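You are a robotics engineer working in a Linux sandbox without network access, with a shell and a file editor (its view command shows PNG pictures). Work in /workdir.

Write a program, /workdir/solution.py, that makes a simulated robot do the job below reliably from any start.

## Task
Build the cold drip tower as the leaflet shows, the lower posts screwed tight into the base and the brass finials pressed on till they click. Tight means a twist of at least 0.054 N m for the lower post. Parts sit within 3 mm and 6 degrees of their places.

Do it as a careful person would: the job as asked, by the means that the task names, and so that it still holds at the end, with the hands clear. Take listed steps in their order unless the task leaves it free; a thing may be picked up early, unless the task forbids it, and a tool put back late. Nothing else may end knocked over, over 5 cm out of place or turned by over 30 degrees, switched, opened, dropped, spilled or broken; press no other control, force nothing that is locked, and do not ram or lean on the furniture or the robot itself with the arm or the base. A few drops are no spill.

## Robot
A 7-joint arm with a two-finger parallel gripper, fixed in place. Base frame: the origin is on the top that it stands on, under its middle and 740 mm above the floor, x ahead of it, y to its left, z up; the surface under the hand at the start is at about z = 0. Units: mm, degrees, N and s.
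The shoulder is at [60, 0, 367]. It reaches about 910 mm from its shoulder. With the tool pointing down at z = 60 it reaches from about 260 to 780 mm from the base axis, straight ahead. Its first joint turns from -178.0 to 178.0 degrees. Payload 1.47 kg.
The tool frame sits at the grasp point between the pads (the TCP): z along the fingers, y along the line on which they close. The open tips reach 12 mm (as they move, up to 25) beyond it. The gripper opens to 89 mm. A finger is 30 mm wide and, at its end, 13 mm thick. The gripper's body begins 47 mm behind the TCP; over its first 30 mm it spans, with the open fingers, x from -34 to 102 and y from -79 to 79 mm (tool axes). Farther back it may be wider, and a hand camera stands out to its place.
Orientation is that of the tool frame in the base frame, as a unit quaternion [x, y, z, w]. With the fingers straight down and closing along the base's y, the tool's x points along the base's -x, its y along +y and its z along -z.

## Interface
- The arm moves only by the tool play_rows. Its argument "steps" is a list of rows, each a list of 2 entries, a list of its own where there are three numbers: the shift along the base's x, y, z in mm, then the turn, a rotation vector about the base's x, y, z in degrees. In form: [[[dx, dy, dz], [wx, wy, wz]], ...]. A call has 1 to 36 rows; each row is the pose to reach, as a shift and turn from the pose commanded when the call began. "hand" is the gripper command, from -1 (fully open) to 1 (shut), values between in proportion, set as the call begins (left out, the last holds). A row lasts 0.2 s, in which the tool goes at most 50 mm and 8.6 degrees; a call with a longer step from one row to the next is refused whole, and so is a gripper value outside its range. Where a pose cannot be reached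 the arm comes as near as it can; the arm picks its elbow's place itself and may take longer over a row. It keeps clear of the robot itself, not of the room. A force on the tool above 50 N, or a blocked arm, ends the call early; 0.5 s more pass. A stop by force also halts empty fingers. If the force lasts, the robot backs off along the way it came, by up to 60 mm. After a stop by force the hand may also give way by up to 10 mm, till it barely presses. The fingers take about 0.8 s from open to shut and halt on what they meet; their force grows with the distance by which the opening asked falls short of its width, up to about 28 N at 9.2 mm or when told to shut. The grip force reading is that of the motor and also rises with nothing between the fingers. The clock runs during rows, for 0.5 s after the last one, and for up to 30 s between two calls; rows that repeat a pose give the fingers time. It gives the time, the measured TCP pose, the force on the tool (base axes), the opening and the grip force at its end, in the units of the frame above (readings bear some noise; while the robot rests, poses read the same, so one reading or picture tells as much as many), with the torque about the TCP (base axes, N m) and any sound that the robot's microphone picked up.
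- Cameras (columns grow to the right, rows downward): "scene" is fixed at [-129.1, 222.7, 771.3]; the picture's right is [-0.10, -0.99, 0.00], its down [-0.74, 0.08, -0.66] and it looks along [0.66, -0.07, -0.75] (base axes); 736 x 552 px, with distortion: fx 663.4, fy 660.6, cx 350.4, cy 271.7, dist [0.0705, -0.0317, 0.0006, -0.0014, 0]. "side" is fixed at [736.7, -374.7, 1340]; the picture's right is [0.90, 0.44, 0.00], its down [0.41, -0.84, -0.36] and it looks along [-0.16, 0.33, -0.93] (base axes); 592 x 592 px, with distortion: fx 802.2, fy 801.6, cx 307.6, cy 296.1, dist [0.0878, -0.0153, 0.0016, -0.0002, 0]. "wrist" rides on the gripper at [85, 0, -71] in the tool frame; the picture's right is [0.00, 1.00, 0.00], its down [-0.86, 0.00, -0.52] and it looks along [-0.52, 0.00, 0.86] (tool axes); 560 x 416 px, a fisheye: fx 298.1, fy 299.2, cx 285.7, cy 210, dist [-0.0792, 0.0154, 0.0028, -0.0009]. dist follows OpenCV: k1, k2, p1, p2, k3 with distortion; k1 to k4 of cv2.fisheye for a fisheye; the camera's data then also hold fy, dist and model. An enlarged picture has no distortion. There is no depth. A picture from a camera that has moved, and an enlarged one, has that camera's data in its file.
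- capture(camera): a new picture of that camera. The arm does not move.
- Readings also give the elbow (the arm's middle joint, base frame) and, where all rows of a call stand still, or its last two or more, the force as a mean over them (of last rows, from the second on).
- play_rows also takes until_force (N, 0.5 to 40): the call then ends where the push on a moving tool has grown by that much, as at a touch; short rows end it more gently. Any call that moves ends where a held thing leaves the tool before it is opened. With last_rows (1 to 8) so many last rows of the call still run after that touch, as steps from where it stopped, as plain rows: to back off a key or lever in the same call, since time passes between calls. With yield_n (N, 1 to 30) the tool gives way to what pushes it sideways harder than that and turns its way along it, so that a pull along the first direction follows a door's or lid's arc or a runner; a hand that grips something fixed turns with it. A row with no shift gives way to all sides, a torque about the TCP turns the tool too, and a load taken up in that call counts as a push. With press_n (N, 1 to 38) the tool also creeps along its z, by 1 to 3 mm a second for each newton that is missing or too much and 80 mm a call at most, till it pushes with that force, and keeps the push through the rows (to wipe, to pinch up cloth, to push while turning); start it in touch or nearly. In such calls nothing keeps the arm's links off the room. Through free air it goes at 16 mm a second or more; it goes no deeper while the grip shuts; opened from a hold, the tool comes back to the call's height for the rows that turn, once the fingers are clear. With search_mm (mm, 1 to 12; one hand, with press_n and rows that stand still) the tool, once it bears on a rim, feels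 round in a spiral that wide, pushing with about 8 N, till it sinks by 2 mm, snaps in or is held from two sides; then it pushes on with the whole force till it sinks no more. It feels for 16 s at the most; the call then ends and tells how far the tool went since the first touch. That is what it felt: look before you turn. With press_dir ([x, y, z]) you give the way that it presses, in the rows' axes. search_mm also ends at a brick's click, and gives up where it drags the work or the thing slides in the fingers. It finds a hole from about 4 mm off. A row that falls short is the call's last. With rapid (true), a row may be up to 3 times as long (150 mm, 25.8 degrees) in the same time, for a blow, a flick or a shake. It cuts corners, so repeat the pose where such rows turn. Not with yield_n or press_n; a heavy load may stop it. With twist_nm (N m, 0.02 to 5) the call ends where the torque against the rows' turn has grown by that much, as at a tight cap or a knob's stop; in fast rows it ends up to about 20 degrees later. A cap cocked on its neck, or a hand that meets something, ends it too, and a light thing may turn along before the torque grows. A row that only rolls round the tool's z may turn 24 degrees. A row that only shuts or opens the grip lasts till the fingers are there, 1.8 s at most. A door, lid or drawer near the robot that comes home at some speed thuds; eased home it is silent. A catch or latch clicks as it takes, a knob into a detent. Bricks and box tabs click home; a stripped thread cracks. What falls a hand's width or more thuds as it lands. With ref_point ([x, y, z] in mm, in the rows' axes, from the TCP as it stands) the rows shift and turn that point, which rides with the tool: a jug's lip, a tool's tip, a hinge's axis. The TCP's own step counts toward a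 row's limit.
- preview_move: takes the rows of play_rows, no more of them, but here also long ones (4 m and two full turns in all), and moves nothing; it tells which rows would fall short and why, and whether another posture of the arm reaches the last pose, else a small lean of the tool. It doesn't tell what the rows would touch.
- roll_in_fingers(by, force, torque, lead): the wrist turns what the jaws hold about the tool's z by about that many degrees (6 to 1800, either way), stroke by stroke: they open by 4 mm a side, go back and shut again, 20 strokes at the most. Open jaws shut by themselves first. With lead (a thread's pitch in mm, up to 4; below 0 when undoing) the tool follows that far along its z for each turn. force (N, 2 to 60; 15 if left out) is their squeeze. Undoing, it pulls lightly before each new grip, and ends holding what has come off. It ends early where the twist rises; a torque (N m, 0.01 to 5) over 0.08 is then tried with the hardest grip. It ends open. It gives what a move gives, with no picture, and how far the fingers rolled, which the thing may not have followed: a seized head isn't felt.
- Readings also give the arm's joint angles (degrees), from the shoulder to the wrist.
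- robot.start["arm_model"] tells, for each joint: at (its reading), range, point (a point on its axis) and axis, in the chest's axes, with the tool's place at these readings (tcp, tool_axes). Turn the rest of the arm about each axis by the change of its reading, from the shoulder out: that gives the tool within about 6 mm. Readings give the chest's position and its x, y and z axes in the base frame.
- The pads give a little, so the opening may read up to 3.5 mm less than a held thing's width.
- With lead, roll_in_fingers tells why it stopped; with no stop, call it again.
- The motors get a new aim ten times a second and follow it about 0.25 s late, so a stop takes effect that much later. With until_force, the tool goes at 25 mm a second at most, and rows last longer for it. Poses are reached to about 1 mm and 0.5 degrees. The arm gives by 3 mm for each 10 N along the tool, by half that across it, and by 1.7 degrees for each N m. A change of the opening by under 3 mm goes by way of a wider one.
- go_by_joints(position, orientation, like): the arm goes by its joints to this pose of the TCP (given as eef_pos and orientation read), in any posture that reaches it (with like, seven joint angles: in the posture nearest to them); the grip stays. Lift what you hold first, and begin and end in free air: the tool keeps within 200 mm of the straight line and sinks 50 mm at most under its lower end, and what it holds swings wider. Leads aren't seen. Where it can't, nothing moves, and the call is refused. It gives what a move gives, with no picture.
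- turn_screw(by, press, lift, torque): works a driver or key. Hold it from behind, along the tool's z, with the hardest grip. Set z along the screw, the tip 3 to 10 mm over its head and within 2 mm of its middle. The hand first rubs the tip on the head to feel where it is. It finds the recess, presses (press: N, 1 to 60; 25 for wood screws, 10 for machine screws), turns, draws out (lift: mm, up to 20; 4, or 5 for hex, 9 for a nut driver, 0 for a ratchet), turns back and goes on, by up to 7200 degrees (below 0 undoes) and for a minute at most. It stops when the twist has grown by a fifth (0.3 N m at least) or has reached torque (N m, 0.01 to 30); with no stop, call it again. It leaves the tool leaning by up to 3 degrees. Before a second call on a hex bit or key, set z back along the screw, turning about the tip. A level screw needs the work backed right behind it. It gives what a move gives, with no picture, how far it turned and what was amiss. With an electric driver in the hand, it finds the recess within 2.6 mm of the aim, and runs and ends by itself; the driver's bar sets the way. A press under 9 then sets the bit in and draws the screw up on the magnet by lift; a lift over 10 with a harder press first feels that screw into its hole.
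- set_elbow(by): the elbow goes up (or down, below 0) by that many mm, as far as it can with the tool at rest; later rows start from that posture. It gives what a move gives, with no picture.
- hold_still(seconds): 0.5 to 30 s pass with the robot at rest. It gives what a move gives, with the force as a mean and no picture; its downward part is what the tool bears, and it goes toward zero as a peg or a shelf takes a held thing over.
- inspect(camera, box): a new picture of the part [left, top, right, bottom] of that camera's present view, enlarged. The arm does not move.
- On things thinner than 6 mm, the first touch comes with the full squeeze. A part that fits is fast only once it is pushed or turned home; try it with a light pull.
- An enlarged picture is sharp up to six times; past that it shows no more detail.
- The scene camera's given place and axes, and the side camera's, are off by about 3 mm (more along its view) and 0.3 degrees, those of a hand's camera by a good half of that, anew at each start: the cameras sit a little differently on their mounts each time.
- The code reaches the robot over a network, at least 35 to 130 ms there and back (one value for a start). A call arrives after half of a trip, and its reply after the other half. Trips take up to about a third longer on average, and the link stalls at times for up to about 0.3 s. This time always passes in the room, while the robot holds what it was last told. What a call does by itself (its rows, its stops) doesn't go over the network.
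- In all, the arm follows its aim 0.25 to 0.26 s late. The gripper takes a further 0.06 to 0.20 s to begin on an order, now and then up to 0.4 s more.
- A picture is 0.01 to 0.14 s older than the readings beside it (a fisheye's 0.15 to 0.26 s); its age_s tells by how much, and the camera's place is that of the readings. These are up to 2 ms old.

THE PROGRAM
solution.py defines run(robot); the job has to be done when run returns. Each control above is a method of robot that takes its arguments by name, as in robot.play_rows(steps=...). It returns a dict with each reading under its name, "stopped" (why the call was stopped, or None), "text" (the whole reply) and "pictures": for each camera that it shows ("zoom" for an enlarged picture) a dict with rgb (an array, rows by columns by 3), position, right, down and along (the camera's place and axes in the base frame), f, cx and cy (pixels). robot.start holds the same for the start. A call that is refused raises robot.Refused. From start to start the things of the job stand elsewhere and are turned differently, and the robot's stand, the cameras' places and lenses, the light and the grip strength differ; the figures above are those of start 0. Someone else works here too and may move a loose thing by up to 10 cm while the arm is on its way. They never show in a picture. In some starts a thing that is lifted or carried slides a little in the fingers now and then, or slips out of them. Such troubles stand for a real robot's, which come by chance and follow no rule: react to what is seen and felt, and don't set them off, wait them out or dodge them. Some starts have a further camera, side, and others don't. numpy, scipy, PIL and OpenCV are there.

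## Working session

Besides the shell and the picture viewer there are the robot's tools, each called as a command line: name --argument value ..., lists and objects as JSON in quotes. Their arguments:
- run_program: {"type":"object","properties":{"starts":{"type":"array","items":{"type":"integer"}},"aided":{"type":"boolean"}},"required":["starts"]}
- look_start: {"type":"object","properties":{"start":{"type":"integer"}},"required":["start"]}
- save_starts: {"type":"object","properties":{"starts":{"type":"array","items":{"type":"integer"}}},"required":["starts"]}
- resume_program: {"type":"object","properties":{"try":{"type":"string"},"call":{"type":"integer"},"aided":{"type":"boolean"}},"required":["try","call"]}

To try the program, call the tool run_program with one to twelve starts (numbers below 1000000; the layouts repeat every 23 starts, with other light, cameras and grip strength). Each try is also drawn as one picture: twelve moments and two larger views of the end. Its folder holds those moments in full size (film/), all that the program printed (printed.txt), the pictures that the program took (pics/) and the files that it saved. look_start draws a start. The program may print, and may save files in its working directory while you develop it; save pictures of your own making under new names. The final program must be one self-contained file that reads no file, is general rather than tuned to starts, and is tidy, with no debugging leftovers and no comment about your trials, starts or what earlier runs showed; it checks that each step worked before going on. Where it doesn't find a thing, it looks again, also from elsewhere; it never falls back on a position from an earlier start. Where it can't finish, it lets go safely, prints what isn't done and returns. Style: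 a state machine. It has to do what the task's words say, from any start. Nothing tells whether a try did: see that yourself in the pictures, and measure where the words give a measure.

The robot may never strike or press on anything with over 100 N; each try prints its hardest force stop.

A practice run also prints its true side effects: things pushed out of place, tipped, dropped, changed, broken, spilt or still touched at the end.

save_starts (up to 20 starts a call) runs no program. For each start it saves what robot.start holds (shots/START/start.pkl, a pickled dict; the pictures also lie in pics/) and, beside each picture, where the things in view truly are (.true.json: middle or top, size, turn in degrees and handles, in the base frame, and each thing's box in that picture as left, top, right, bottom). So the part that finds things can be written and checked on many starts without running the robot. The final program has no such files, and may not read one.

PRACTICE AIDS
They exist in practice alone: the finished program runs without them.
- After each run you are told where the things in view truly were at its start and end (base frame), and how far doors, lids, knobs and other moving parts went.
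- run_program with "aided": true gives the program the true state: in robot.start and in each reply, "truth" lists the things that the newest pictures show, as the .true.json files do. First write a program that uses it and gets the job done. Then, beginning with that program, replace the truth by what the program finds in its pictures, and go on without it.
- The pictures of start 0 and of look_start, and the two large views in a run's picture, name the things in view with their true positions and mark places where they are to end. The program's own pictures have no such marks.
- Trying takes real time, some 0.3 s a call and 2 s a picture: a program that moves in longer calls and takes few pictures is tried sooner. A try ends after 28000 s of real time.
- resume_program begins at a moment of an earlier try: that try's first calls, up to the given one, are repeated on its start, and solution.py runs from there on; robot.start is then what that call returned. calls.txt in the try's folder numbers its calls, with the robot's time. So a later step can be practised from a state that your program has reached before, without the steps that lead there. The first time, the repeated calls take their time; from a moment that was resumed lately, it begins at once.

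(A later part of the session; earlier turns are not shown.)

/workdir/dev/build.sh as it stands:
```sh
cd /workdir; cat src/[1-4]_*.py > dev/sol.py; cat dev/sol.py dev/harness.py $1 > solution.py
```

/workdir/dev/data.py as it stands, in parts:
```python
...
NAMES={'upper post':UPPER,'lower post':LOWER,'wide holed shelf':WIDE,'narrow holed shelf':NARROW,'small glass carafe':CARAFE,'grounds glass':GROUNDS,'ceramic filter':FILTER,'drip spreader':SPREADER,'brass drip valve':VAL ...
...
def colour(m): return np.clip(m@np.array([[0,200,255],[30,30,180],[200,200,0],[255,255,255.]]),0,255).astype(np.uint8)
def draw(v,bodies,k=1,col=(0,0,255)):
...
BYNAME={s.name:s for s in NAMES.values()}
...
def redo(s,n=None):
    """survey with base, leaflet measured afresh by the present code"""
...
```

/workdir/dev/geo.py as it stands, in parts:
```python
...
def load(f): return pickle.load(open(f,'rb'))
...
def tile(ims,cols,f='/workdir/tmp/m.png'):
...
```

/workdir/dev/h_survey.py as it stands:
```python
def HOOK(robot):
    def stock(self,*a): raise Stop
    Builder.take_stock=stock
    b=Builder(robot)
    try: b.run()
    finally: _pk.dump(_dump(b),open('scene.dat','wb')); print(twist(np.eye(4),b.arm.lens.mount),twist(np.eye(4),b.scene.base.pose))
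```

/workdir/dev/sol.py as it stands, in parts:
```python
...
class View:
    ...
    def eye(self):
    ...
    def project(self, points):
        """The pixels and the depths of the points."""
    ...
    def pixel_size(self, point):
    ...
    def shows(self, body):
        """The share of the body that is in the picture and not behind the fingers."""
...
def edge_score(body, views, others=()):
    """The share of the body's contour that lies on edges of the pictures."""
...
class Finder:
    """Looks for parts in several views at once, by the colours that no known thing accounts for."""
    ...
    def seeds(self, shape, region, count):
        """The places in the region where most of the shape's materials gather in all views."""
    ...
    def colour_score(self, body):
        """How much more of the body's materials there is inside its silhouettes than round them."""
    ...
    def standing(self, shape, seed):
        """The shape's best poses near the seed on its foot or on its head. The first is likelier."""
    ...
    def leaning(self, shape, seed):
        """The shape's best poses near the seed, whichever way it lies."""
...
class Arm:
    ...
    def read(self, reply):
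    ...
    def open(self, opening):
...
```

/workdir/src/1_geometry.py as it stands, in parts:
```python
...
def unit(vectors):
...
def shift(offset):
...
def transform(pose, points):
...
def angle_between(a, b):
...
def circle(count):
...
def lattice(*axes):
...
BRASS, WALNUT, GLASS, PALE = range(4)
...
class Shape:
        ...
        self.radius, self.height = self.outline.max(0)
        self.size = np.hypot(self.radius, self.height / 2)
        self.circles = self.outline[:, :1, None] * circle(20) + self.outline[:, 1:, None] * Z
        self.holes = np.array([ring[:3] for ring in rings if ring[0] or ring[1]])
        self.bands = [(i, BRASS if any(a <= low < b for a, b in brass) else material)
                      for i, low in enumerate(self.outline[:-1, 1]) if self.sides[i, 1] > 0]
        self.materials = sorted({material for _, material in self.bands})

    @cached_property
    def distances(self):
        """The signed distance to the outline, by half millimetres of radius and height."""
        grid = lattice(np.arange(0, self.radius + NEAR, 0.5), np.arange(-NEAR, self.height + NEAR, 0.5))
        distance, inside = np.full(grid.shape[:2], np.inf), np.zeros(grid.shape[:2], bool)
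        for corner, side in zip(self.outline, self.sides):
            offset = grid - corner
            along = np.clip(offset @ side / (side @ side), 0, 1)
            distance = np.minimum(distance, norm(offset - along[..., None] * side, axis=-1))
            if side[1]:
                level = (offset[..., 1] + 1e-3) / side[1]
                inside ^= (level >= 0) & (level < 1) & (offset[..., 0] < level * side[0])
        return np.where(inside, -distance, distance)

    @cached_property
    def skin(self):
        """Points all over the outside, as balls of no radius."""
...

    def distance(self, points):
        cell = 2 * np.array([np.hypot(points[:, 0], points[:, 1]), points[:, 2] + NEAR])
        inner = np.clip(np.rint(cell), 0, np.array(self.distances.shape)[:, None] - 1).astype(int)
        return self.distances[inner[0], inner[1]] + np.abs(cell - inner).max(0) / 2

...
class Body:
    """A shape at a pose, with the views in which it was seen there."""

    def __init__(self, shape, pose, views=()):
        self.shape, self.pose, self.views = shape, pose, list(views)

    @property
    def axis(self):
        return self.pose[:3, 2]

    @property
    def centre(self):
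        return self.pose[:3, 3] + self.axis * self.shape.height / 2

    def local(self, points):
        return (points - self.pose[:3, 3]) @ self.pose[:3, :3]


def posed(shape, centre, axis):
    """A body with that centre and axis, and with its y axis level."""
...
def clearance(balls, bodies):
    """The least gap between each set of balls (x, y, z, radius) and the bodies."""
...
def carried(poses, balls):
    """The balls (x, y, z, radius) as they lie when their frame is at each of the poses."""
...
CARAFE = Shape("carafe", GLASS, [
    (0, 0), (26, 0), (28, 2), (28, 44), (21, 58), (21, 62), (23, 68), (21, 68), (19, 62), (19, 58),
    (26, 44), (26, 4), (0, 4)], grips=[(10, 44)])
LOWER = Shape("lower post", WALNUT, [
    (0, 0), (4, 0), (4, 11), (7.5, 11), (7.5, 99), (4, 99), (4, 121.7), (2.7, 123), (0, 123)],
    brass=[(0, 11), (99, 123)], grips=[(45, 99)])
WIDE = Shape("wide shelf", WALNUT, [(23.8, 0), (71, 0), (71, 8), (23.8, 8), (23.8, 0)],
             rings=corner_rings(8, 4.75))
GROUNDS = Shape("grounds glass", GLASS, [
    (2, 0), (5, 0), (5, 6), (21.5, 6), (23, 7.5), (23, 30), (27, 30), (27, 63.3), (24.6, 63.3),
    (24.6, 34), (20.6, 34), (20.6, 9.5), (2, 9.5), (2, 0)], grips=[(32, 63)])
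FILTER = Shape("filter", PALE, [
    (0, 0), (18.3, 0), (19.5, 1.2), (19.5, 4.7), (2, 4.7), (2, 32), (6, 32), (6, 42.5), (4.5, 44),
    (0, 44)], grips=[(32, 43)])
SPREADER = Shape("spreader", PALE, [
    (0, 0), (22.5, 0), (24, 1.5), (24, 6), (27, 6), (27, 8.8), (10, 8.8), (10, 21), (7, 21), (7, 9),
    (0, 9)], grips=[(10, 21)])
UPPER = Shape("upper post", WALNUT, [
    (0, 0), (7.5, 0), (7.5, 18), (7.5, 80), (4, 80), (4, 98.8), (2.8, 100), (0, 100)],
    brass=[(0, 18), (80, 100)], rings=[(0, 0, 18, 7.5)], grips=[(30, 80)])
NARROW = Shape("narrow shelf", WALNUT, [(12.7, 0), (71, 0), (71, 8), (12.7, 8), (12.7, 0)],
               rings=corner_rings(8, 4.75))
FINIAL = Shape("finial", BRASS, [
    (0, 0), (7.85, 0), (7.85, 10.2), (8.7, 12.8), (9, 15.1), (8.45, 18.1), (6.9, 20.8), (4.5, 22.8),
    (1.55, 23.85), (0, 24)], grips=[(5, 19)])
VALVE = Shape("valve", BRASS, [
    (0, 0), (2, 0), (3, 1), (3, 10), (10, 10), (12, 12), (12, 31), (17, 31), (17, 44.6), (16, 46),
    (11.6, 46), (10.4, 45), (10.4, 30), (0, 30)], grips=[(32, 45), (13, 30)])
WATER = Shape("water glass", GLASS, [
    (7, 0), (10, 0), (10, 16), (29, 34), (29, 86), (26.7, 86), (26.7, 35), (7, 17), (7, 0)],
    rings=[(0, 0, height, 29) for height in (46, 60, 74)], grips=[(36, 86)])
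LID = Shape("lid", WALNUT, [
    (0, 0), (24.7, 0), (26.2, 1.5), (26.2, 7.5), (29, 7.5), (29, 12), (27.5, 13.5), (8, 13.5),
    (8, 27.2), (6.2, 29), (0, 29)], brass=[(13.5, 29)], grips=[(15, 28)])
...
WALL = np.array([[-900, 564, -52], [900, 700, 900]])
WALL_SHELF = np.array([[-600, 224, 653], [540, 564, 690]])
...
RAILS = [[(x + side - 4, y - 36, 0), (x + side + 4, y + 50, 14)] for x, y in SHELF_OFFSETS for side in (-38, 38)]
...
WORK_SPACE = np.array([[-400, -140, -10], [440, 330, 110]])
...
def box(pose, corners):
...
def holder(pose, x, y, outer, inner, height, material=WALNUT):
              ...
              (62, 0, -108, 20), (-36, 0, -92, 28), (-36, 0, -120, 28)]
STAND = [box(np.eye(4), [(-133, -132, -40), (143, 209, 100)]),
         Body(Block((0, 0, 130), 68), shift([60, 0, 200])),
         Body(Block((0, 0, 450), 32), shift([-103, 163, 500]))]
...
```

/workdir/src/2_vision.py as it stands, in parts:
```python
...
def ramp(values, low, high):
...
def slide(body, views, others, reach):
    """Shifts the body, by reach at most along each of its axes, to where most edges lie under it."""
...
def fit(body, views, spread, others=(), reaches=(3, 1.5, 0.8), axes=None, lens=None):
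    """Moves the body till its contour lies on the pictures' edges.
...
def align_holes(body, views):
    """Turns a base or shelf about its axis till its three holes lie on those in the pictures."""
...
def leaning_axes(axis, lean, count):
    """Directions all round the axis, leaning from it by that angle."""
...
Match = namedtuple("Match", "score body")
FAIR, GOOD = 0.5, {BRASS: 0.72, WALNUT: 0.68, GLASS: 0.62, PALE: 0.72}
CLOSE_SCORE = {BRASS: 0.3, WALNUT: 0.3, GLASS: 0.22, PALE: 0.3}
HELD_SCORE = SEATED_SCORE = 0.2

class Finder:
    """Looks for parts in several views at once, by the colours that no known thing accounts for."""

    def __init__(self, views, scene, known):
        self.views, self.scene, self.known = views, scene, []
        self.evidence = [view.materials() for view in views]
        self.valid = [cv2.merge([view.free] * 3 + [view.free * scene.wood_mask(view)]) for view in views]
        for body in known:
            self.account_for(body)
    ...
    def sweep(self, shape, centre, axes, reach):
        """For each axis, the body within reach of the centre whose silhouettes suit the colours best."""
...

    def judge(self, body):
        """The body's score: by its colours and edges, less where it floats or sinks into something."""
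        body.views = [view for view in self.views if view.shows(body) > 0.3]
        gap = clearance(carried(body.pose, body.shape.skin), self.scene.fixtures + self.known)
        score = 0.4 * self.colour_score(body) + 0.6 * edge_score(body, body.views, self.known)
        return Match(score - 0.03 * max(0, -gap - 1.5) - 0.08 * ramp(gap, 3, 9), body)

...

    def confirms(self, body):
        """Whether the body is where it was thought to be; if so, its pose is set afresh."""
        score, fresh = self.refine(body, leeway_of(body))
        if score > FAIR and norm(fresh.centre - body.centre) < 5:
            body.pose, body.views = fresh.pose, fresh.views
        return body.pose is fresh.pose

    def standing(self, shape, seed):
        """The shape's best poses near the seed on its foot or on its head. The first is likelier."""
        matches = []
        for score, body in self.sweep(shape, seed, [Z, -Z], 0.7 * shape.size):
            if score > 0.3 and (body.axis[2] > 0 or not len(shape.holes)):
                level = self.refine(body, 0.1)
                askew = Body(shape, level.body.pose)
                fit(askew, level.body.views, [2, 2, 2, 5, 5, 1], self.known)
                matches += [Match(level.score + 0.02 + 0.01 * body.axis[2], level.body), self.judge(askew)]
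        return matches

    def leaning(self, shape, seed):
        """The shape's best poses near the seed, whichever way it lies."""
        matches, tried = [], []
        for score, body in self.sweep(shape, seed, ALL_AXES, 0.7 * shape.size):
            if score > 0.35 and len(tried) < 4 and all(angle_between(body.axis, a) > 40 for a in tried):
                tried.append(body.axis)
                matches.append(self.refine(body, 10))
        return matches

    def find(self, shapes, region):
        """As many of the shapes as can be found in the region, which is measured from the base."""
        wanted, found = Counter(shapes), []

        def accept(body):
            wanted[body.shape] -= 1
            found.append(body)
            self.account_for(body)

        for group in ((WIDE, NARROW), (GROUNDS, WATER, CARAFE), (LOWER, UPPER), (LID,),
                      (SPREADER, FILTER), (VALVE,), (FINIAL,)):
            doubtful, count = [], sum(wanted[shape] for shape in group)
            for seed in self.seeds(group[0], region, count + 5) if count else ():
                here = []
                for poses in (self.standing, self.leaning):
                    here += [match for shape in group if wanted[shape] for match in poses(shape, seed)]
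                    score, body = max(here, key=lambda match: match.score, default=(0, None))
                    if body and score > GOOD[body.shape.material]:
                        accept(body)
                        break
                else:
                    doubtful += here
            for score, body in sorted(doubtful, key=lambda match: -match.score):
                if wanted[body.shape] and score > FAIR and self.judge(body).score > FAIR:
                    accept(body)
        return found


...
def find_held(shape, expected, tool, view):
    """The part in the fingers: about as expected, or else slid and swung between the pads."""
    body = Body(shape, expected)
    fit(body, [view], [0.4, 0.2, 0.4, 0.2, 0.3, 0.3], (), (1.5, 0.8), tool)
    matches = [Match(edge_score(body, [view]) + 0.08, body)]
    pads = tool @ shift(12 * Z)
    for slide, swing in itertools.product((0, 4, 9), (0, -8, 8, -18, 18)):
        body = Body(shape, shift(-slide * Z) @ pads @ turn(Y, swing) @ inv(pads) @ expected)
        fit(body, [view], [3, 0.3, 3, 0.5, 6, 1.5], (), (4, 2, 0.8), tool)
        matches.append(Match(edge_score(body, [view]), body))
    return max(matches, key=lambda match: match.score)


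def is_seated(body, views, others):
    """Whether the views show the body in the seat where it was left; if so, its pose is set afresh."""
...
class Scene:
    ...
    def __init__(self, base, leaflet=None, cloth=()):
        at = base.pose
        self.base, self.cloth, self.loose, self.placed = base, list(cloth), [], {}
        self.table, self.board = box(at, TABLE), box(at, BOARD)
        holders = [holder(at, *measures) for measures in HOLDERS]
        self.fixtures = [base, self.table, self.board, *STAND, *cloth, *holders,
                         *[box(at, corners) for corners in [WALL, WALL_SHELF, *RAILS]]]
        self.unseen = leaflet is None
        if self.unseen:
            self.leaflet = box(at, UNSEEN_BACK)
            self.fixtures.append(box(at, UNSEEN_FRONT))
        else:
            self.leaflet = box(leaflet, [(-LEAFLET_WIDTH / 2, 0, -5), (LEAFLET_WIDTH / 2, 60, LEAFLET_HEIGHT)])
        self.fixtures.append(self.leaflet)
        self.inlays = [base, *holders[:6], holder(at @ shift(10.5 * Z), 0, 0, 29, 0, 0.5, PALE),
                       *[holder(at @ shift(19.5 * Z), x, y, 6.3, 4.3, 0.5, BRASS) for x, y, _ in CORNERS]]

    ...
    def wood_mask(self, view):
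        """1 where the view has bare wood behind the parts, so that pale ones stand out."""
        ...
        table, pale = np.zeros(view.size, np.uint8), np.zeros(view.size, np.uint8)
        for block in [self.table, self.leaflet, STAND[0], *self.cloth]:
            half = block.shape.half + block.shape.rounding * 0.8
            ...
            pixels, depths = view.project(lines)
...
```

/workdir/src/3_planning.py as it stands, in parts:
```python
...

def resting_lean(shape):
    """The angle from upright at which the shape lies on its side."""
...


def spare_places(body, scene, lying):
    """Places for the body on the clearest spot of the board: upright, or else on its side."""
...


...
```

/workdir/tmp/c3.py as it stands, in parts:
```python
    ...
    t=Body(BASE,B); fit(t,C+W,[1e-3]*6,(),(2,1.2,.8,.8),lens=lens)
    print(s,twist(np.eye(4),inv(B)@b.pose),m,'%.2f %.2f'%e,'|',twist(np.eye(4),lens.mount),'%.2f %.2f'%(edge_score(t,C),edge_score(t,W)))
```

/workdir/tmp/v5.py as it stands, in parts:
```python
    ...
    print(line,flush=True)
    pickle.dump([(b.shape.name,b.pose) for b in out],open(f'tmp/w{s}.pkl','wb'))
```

```bash
cd /workdir; cat > tmp/v8.py <<'E'
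import sys; sys.path.insert(0,'dev')
from data import *
ims=[]
for arg in sys.argv[1:]:
    s,name=arg.split(':'); s=int(s); shape=globals()[name]
    sc,C,W,T,d=redo(s); V=W+C
    got=[Body(BYNAME[n],p) for n,p in pickle.load(open(f'tmp/w{s}.pkl','rb'))]
    order=[WIDE,NARROW,GROUNDS,WATER,CARAFE,LOWER,UPPER,LID,SPREADER,FILTER,VALVE,FINIAL]
    F=Finder(V,sc,sc.inlays+[b for b in got if order.index(b.shape)<order.index(shape)])
    t=[t for t in T if NAMES[t['name']] is shape][0]; c=np.array(t['centre'],float); print(s,name,'true',c,t['tilt'],t['yaw'])
    S=list(F.seeds(shape,WORK_SPACE,6)); print(' seeds',[round(norm(p-c)) for p in S]); seed=min(S,key=lambda p:norm(p-c))
    M=F.standing(shape,seed)+F.leaning(shape,seed)
    for sc_,b in M: print('  %.2f'%sc_,(b.centre-c).round(1),b.axis.round(2),'%.2f %.2f'%(F.colour_score(b),edge_score(b,b.views,F.known)),clearance(carried(b.pose,b.shape.skin),sc.fixtures+F.known).round(1))
    best=[max(M,key=lambda m:m.score).body] if M else []; ref=posed(shape,c,Z)
    for i in sorted(range(len(V)),key=lambda i:-V[i].shows(ref))[:3]:
        v=V[i]; h=int(1.5*shape.size/v.pixel_size(c)); u=np.clip(v.project(c)[0].astype(int),h,560-h); k=max(1,round(150/h))
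        cr=lambda im,k=1: cv2.resize(im[k*(u[1]-h):k*(u[1]+h),k*(u[0]-h):k*(u[0]+h)],(260,260))
        ims+=[cr(draw(v,best,k),k),cr(colour(F.evidence[i]*F.valid[i]))]
tile(ims,6)
E
python tmp/v8.py 17:WIDE 19:WIDE 4:VALVE 17:GROUNDS
```

```text
17 WIDE true [ 185. -169.   30.] 0 -45.0
 seeds [580, 1, 453, 510, 105, 618]
  0.44 [ 0.   0.1 -1.3] [-0.  0.  1.] 0.62 0.67 -9.4
  0.41 [ 0.   0.1 -1.4] [-0.    0.01  1.  ] 0.62 0.67 -9.3
  0.20 [ -4.    2.4 -17.8] [0.18 0.01 0.98] 0.60 0.44 -11.5
  0.39 [ 1.3 -1.9 -9.2] [0.18 0.   0.98] 0.75 0.41 -6.8
  -0.13 [ 2.5 -2.9 -8.2] [ 0.55 -0.26  0.79] 0.61 0.30 -20.0
  -0.13 [ -2.9   0.1 -17.5] [ 0.52 -0.3   0.8 ] 0.56 0.31 -19.6
19 WIDE true [ 185. -169.   30.] 0 -45.0
 seeds [579, 1, 606, 494, 103, 617]
  0.44 [-1.2  0.9 -1. ] [-0.  0.  1.] 0.56 0.73 -9.9
  0.42 [-1.2  0.9 -1.1] [-0.    0.01  1.  ] 0.57 0.73 -9.9
  0.41 [ 2.2 -1.3 -2.2] [ 0.18 -0.08  0.98] 0.74 0.43 -6.4
  0.46 [ 2.1 -1.3 -2.4] [ 0.15 -0.08  0.99] 0.73 0.44 -4.8
  -0.21 [-7.9  3.1 -8.5] [ 0.66 -0.07  0.75] 0.39 0.30 -19.7
  -0.21 [-6.7  1.8 -7.3] [ 0.65 -0.07  0.75] 0.42 0.30 -19.9
4 VALVE true [624. 280.  14.] 75 -33.0
 seeds [8, 377, 399, 346]
  -0.06 [  2.4  10.2 -11.6] [ 0. -0.  1.] 0.62 0.35 -19.6
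  -0.05 [  3.8   8.2 -10.4] [-0.12  0.11  0.99] 0.63 0.35 -18.5
  0.37 [1.9 4.5 4.6] [ 0. -0. -1.] 0.45 0.40 -3.5
  0.40 [1.9 2.8 6.7] [ 0.03  0.05 -1.  ] 0.45 0.40 -2.2
  0.46 [ 1.7  0.3 -5.8] [0.11 0.99 0.12] 0.78 0.51 -6.8
  0.28 [ 2.3 -3.1 -3.7] [-0.01  0.55  0.84] 0.65 0.41 -9.1
  0.10 [ 7.1  7.9 -0.6] [-0.11 -0.34 -0.93] 0.53 0.38 -12.8
  0.13 [ 4.1  5.5 -0.9] [-0.42 -0.65 -0.64] 0.53 0.43 -12.9
17 GROUNDS true [ 509. -111.   28.] 75 134.0
 seeds [481, 273, 11, 514, 454, 57]
  0.25 [ 7.8  0.6 -3.7] [-0.  0.  1.] 0.55 0.23 -6.1
  0.25 [ 7.6  0.4 -2.4] [-0.01  0.03  1.  ] 0.55 0.22 -5.0
  0.37 [6.6 5.9 3.5] [-0.  0. -1.] 0.59 0.24 -2.4
  0.36 [6.7 6.1 3. ] [-0.02  0.02 -1.  ] 0.59 0.24 -2.2
  0.49 [-0.1 -1.2 -2.2] [0.65 0.74 0.17] 0.76 0.31 -0.3
  0.34 [7.4 4.2 0.9] [-0.67 -0.69 -0.26] 0.67 0.26 -4.3
  0.27 [4.2 6.  5.5] [-0.4  -0.35 -0.84] 0.68 0.25 -6.5
  0.44 [ 0.  -2.9  3.2] [0.39 0.22 0.9 ] 0.71 0.26 -0.1
```

View /workdir/tmp/m.png

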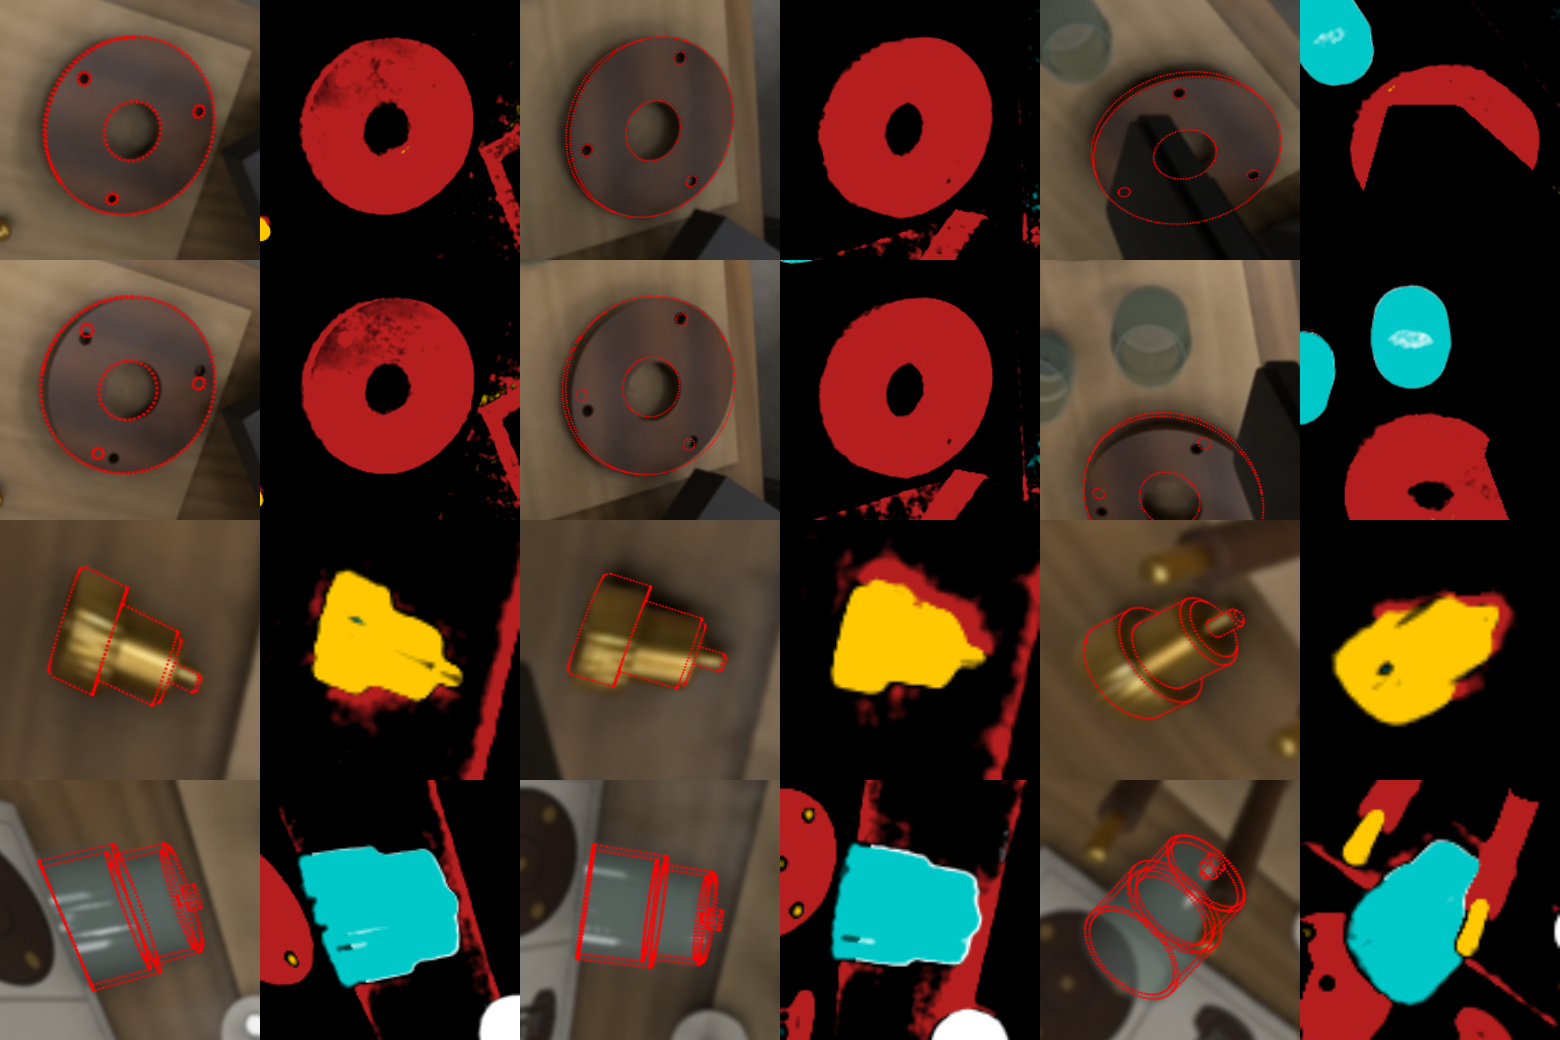

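```bash
cd /workdir; cat >> dev/data.py <<'E'
def wire(im,v,b,k=1,col=(0,255,0)):
    S=lattice([-1,1],[-1,1],[-1,1]).reshape(-1,3); P=transform(b.pose,S*b.shape.half)
    for i in range(8):
        for j in range(i):
            if np.abs(S[i]-S[j]).sum()==2:
                u,z=v.project(np.linspace(P[i],P[j],150))
                for q in u[z>30]*k:
                    if np.all(np.abs(q)<3000): cv2.circle(im,(int(q[0]),int(q[1])),1,col,-1)
    return im
E
cat > tmp/v9.py <<'E'
import sys; sys.path.insert(0,'dev')
from data import *
ims=[]
for s in (17,19,6,2):
    sc,C,W,T,d=redo(s)
    for i in (0,1):
        im=draw(W[i],[]); im=np.clip(255*(im/255.)**.6,0,255).astype(np.uint8).copy(); ims.append(cv2.resize(wire(wire(im,W[i],STAND[0]),W[i],sc.leaflet,col=(255,0,0)),(420,420)))
tile(ims,4)
E
python tmp/v9.py
```

```text
(no output)
```

View /workdir/tmp/m.png

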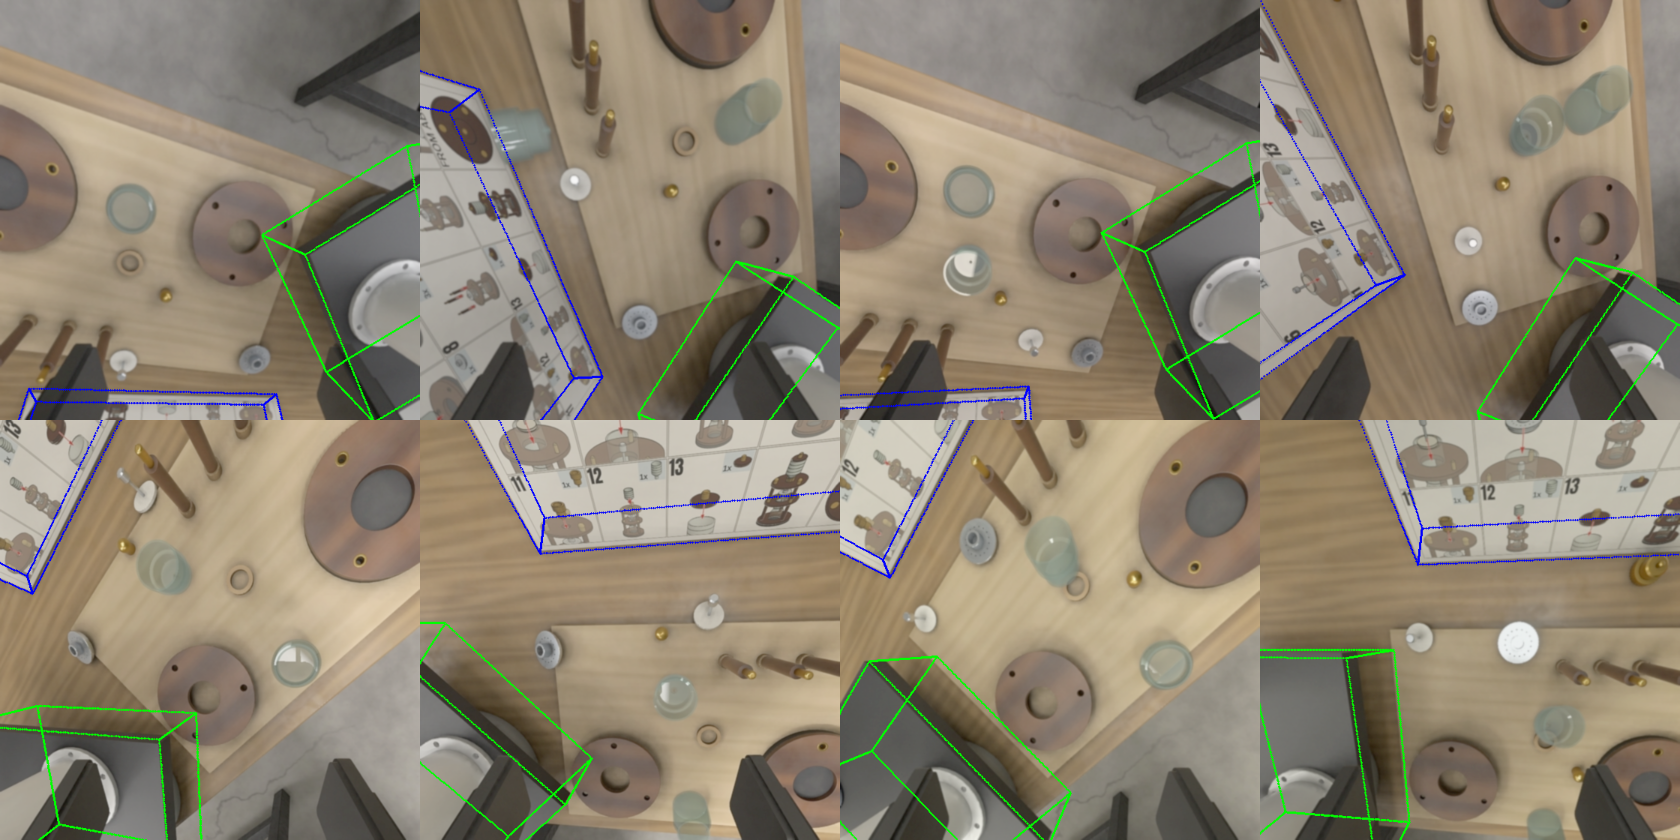

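```bash
cd /workdir; cat > tmp/v9.py <<'E'
import sys; sys.path.insert(0,'dev')
from data import *
ims=[]
plate=box(np.eye(4),[(-133,-132,75),(143,209,100)])
for s,i in ((17,0),(19,1),(6,0),(6,1),(2,0),(2,1)):
    sc,C,W,T,d=redo(s); v=W[i]
    im=draw(v,[],2); im=np.clip(255*(im/255.)**.5,0,255).astype(np.uint8).copy(); wire(im,v,plate,2)
    for q in v.project(circle(150)*115+[60,0,0])[0]*2: cv2.circle(im,(int(q[0]),int(q[1])),1,(0,0,255),-1)
    u=np.clip((v.project(np.array([150,-50,40.]))[0]*2).astype(int),260,1120-260); ims.append(im[u[1]-260:u[1]+260,u[0]-260:u[0]+260])
tile(ims,3)
E
python tmp/v9.py
```

```text
(no output)
```

View /workdir/tmp/m.png

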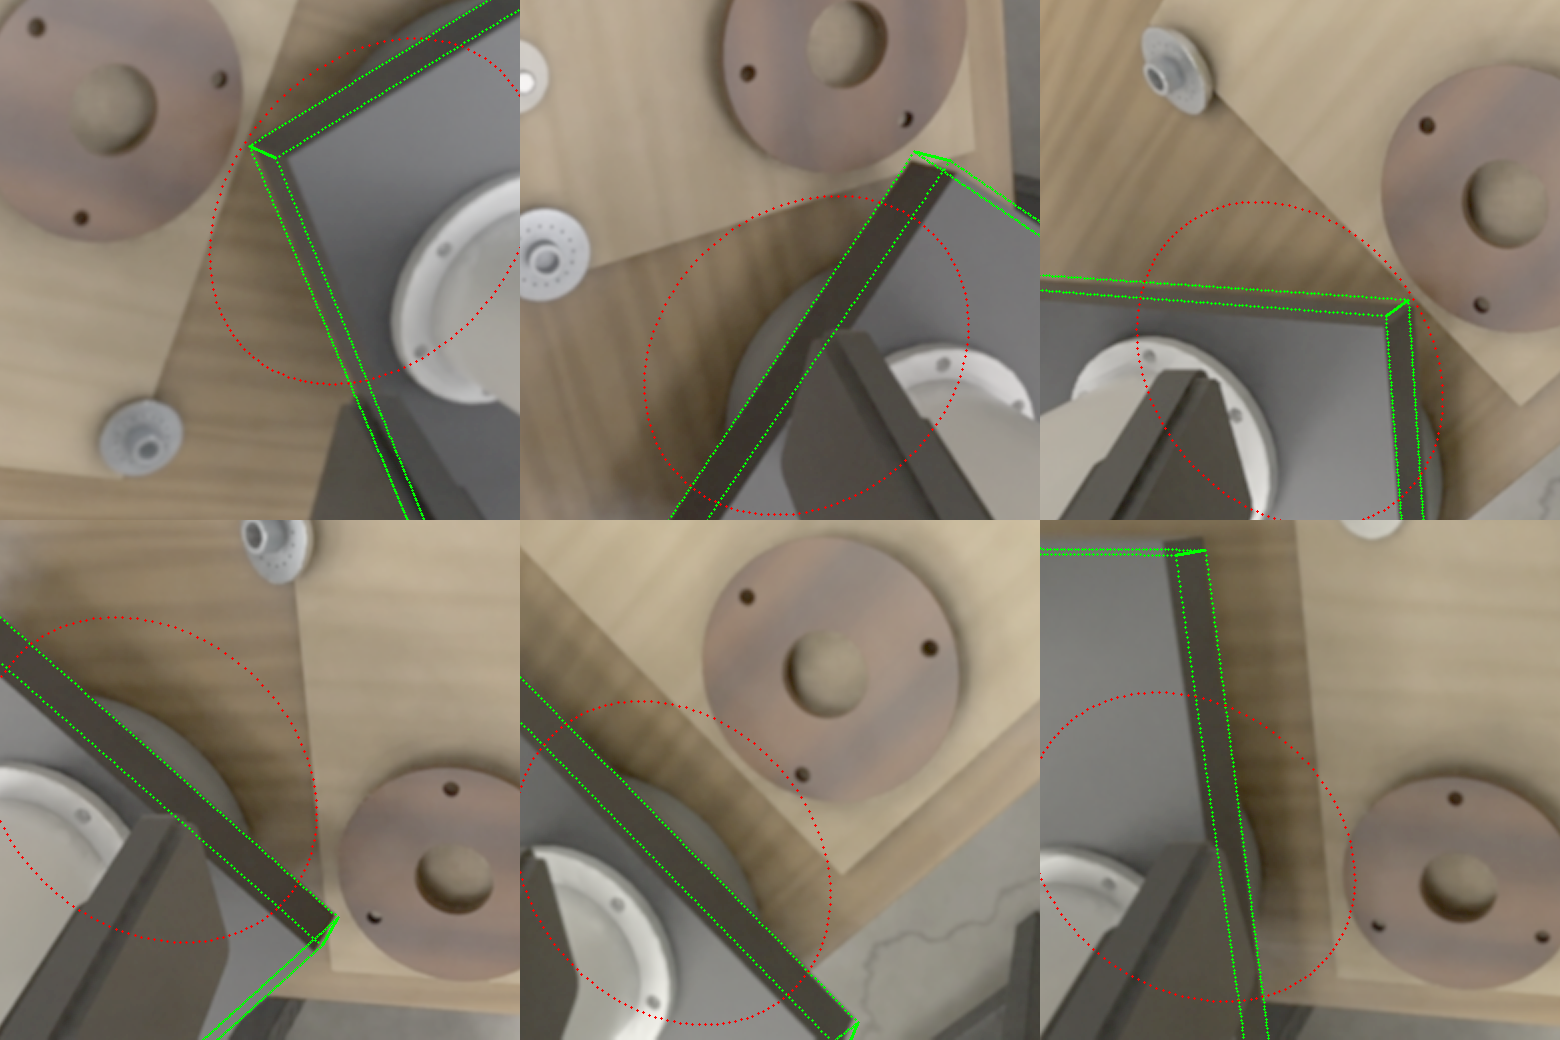

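```bash
cd /workdir; python - <<'E'
p='src/1_geometry.py'; s=open(p).read()
s=s.replace('''STAND = [box(np.eye(4), [(-133, -132, -40), (143, 209, 100)]),
''','''STAND = [box(np.eye(4), [(-133, -132, 70), (143, 213, 102)]), holder(np.eye(4), 0, 0, 118, 0, 70),
''')
s=s.replace('''    def distance(self, points):
        cell = 2''','''    @cached_property
    def resting_lean(self):
        """The angle from upright at which the shape lies on its side."""
        leans = np.arange(50, 131)
        ups = np.column_stack([-np.sin(np.radians(leans)), np.cos(np.radians(leans))])
        return leans[np.argmax(np.min(ups @ (self.outline - [0, self.height / 2]).T, 1))]

    def distance(self, points):
        cell = 2''')
s=s.replace('''    def local(self, points):
        return (points''','''    @property
    def skin(self):
        return carried(self.pose, self.shape.skin)

    def local(self, points):
        return (points''')
open(p,'w').write(s)
p='src/3_planning.py'; s=open(p).read()
a=s.index('def resting_lean(shape):'); b=s.index('def spare_places')
s=s[:a]+s[b:]
s=s.replace('resting_lean(shape)','shape.resting_lean')
open(p,'w').write(s)
p='src/2_vision.py'; s=open(p).read()
a=s.index('    def judge(self, body):'); b=s.index('    def confirms(self, body):')
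s=s[:a]+'''    def gap_under(self, body):
        return clearance(body.skin, self.scene.supports + self.known)

    def judge(self, body):
        """The body's score: by its colours and edges, less where it floats or sinks into something."""
        body.views, gap = [view for view in self.views if view.shows(body) > 0.3], self.gap_under(body)
        score = 0.4 * self.colour_score(body) + 0.6 * edge_score(body, body.views, self.known)
        score += 0.08 * (body.shape.material == GLASS)
        return Match(score - 0.03 * max(0, -gap - 1.5) - 0.08 * ramp(gap, 3, 9), body)

    def refine(self, body, leeway):
        """The body set exactly, with its axis turned by about leeway at most, and its score."""
        shape, matches = body.shape, []
        for lean in (9, 5) if leeway > 5 else ():
            axes = [body.axis] + leaning_axes(body.axis, lean, 6)
            body = self.sweep(shape, body.centre, axes, shape.size / 5)[0].body
        body = self.sweep(shape, body.centre, [body.axis], max(4, shape.size / 8))[0].body
        views = [view for view in self.views if view.shows(body) > 0.3]
        across = max(3, shape.radius / 12)
        reach = (across, across, max(5, shape.size / 3.5))
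        for _ in range(2 if views else 0):
            slide(body, views, self.known, reach)
            if len(shape.holes):
                fit(body, views, [2, 2, 2, leeway, leeway, 1], self.known, (3, 1.5))
                align_holes(body, views)
            fit(body, views, [2, 2, 2, leeway, leeway, 3], self.known, (3, 1.5, 0.8)[leeway < 1:])
            matches.append(self.judge(body))
            gap = self.gap_under(body)
            if not 2 < abs(gap) < 15:
                break
            sight = np.mean([unit(view.eye - body.centre) for view in views], 0)
            body, reach = Body(shape, shift(-gap * sight / sight[2]) @ body.pose), (2, 2, 2)
        return best_of(matches)

'''+s[b:]
s=s.replace('''FAIR, GOOD = 0.5, {BRASS: 0.72, WALNUT: 0.68, GLASS: 0.62, PALE: 0.72}
''','''FAIR, GOOD = 0.5, 0.68
''')
s=s.replace('''class Finder:''','''def best_of(matches):
    return max(matches, key=lambda match: match.score, default=Match(0, None))


class Finder:''')
s=s.replace('''                level = self.refine(body, 0.1)
                askew =''','''                level = self.refine(body, 0.1)
                if not level.body:
                    continue
                askew =''')
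s=s.replace('''    def leaning(self, shape, seed):
        """The shape's best poses near the seed, whichever way it lies."""''','''    def lying(self, shape, seed):
        """The shape's best poses near the seed on its side."""
        matches = self.sweep(shape, seed, leaning_axes(Z, shape.resting_lean, 30), 0.7 * shape.size)
        other_way = next(m for m in matches if angle_between(m.body.axis, matches[0].body.axis) > 60)
        return [self.refine(body, 4) for score, body in (matches[0], other_way) if score > 0.35]

    def leaning(self, shape, seed):
        """The shape's best poses near the seed, whichever way it points."""''')
s=s.replace('''(self.standing, self.leaning):''','''(self.standing, self.lying, self.leaning):''')
s=s.replace('''                    score, body = max(here, key=lambda match: match.score, default=(0, None))
                    if body and score > GOOD[body.shape.material]:
                        accept(body)
                        break''','''                    if best_of(here).score > GOOD:
                        accept(best_of(here).body)
                        break''')
s=s.replace('if wanted[body.shape] and score > FAIR and self.judge','if score > FAIR and wanted[body.shape] and self.judge')
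s=s.replace("    return max(matches, key=lambda match: match.score)\n\n\ndef is_seated","    return best_of(matches)\n\n\ndef is_seated")
s=s.replace('''        self.fixtures = [base, self.table, self.board, *STAND, *cloth, *holders,
                         *[box(at, corners) for corners in [WALL, WALL_SHELF, *RAILS]]]
''','''        self.supports = [base, self.table, self.board, *holders, *[box(at, rail) for rail in RAILS]]
        self.fixtures = [*self.supports, box(at, WALL), box(at, WALL_SHELF), *STAND, *cloth]
''')
s=s.replace('''        for block in [self.table, self.leaflet, STAND[0], *self.cloth]:''','''        for block in [self.table, self.leaflet, STAND[0], *self.cloth]:''')
open(p,'w').write(s)
E
sh dev/build.sh dev/h_survey.py
export OMP_NUM_THREADS=1; (timeout 550 python tmp/v5.py 6 4 17 19 11 > tmp/o1 2>&1 &) ; timeout 550 python tmp/v5.py 2 10 20 0 > tmp/o2 2>&1; sleep 40; cat tmp/o1 tmp/o2
```

```text
6 47s found 18 []
 narr 70/79 wide 58/77 wate 89/50 grou 95/48 cara 90/54 uppe 75/81 uppe 72/80 uppe 73/76 lowe 85/82 lowe 84/81 (lowe 87/79 [-35. 172.  64.] T0) lid 89/72 spre 78/72 T28 filt 75/74 T26 valv 90/76 fini 83/84 fini 84/82 (fini 81/87 [259. 103.  12.] T0)
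4 51s found 18 []
 narr 69/78 wide 59/72 wate 94/45 cara 85/54 grou 85/38 T79 uppe 70/75 uppe 70/74 uppe 69/72 lowe 80/72 lowe 83/73 (lowe 84/72 [-35. 172.  65.] T0) lid 88/68 spre 91/79 filt 69/78 valv 80/57 T72 fini 81/83 (fini 77/78 [ 144. -114.   -2.] T81) fini 77/78
17 61s found 18 []
 narr 72/74 wide 62/67 wate 87/48 cara 93/48 grou 86/32 T77 uppe 61/69 uppe 72/70 uppe 70/70 lowe 76/75 (lowe 83/70 [-35. 172.  64.] T0) lowe 77/72 lid 57/59 spre 91/76 filt 79/81 valv 89/71 T75 fini 77/81 fini 73/80 (fini 75/81 [288. 152.  13.] T0)
19 29s found 18 []
 narr 72/83 wide 57/73 wate 94/46 grou 90/48 cara 87/54 uppe 72/76 uppe 71/79 uppe 74/75 lowe 81/81 (lowe 85/75 [-35. 172.  65.] T0) lowe 80/79 lid 78/67 spre 92/78 filt 84/78 valv 89/69 (fini 70/84 [176. -77.  12.] T0) fini 59/81 fini 74/68
11 24s found 18 []
 narr 73/80 wide 61/74 wate 94/48 grou 96/50 cara 86/55 uppe 74/79 uppe 73/78 uppe 73/79 lowe 82/78 (lowe 84/77 [-35. 172.  64.] T0) lowe 83/75 lid 88/71 spre 93/81 filt 73/71 T28 valv 64/75 (fini 86/68 [-75. 243.  -5.] T83) fini 81/83 fini 72/82
2 54s found 18 []
 narr 75/81 wide 58/73 wate 90/48 cara 91/53 grou 91/40 T20 uppe 69/73 uppe 73/76 uppe 70/78 lowe 84/77 lowe 82/74 (lowe 86/73 [-35. 172.  64.] T0) lid 75/65 spre 86/73 filt 88/79 valv 85/67 T180 fini 82/86 fini 76/80 (fini 55/58 [163. 230.   2.] T3)
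10 42s found 18 []
 narr 69/81 wide 56/76 wate 93/54 grou 94/52 cara 90/58 uppe 58/79 uppe 74/76 uppe 69/76 lowe 86/83 lowe 84/79 (lowe 86/79 [-35. 172.  64.] T0) lid 67/70 T17 spre 93/82 filt 84/82 valv 86/66 T72 (fini 82/82 [-104.  129.   13.] T0) fini 81/83 fini 81/84
20 41s found 18 []
 narr 72/86 wide 61/76 grou 94/50 wate 85/50 cara 91/53 uppe 72/79 uppe 74/76 uppe 77/85 (lowe 85/79 [-35. 172.  64.] T0) lowe 84/81 lowe 82/80 lid 81/71 spre 86/75 T33 filt 75/73 T23 valv 90/78 (fini 82/78 [-101.  108.   13.] T0) fini 81/87 fini 80/86
0 37s found 18 []
 narr 73/82 wide 63/73 wate 82/47 grou 86/49 cara 83/52 uppe 71/76 uppe 73/76 uppe 73/75 lowe 83/79 lowe 80/74 (lowe 81/78 [-35. 172.  64.] T0) lid 84/70 spre 76/72 filt 87/79 valv 90/73 fini 80/71 fini 79/78 (fini 68/70 [-177. -106.    1.] T0)
```

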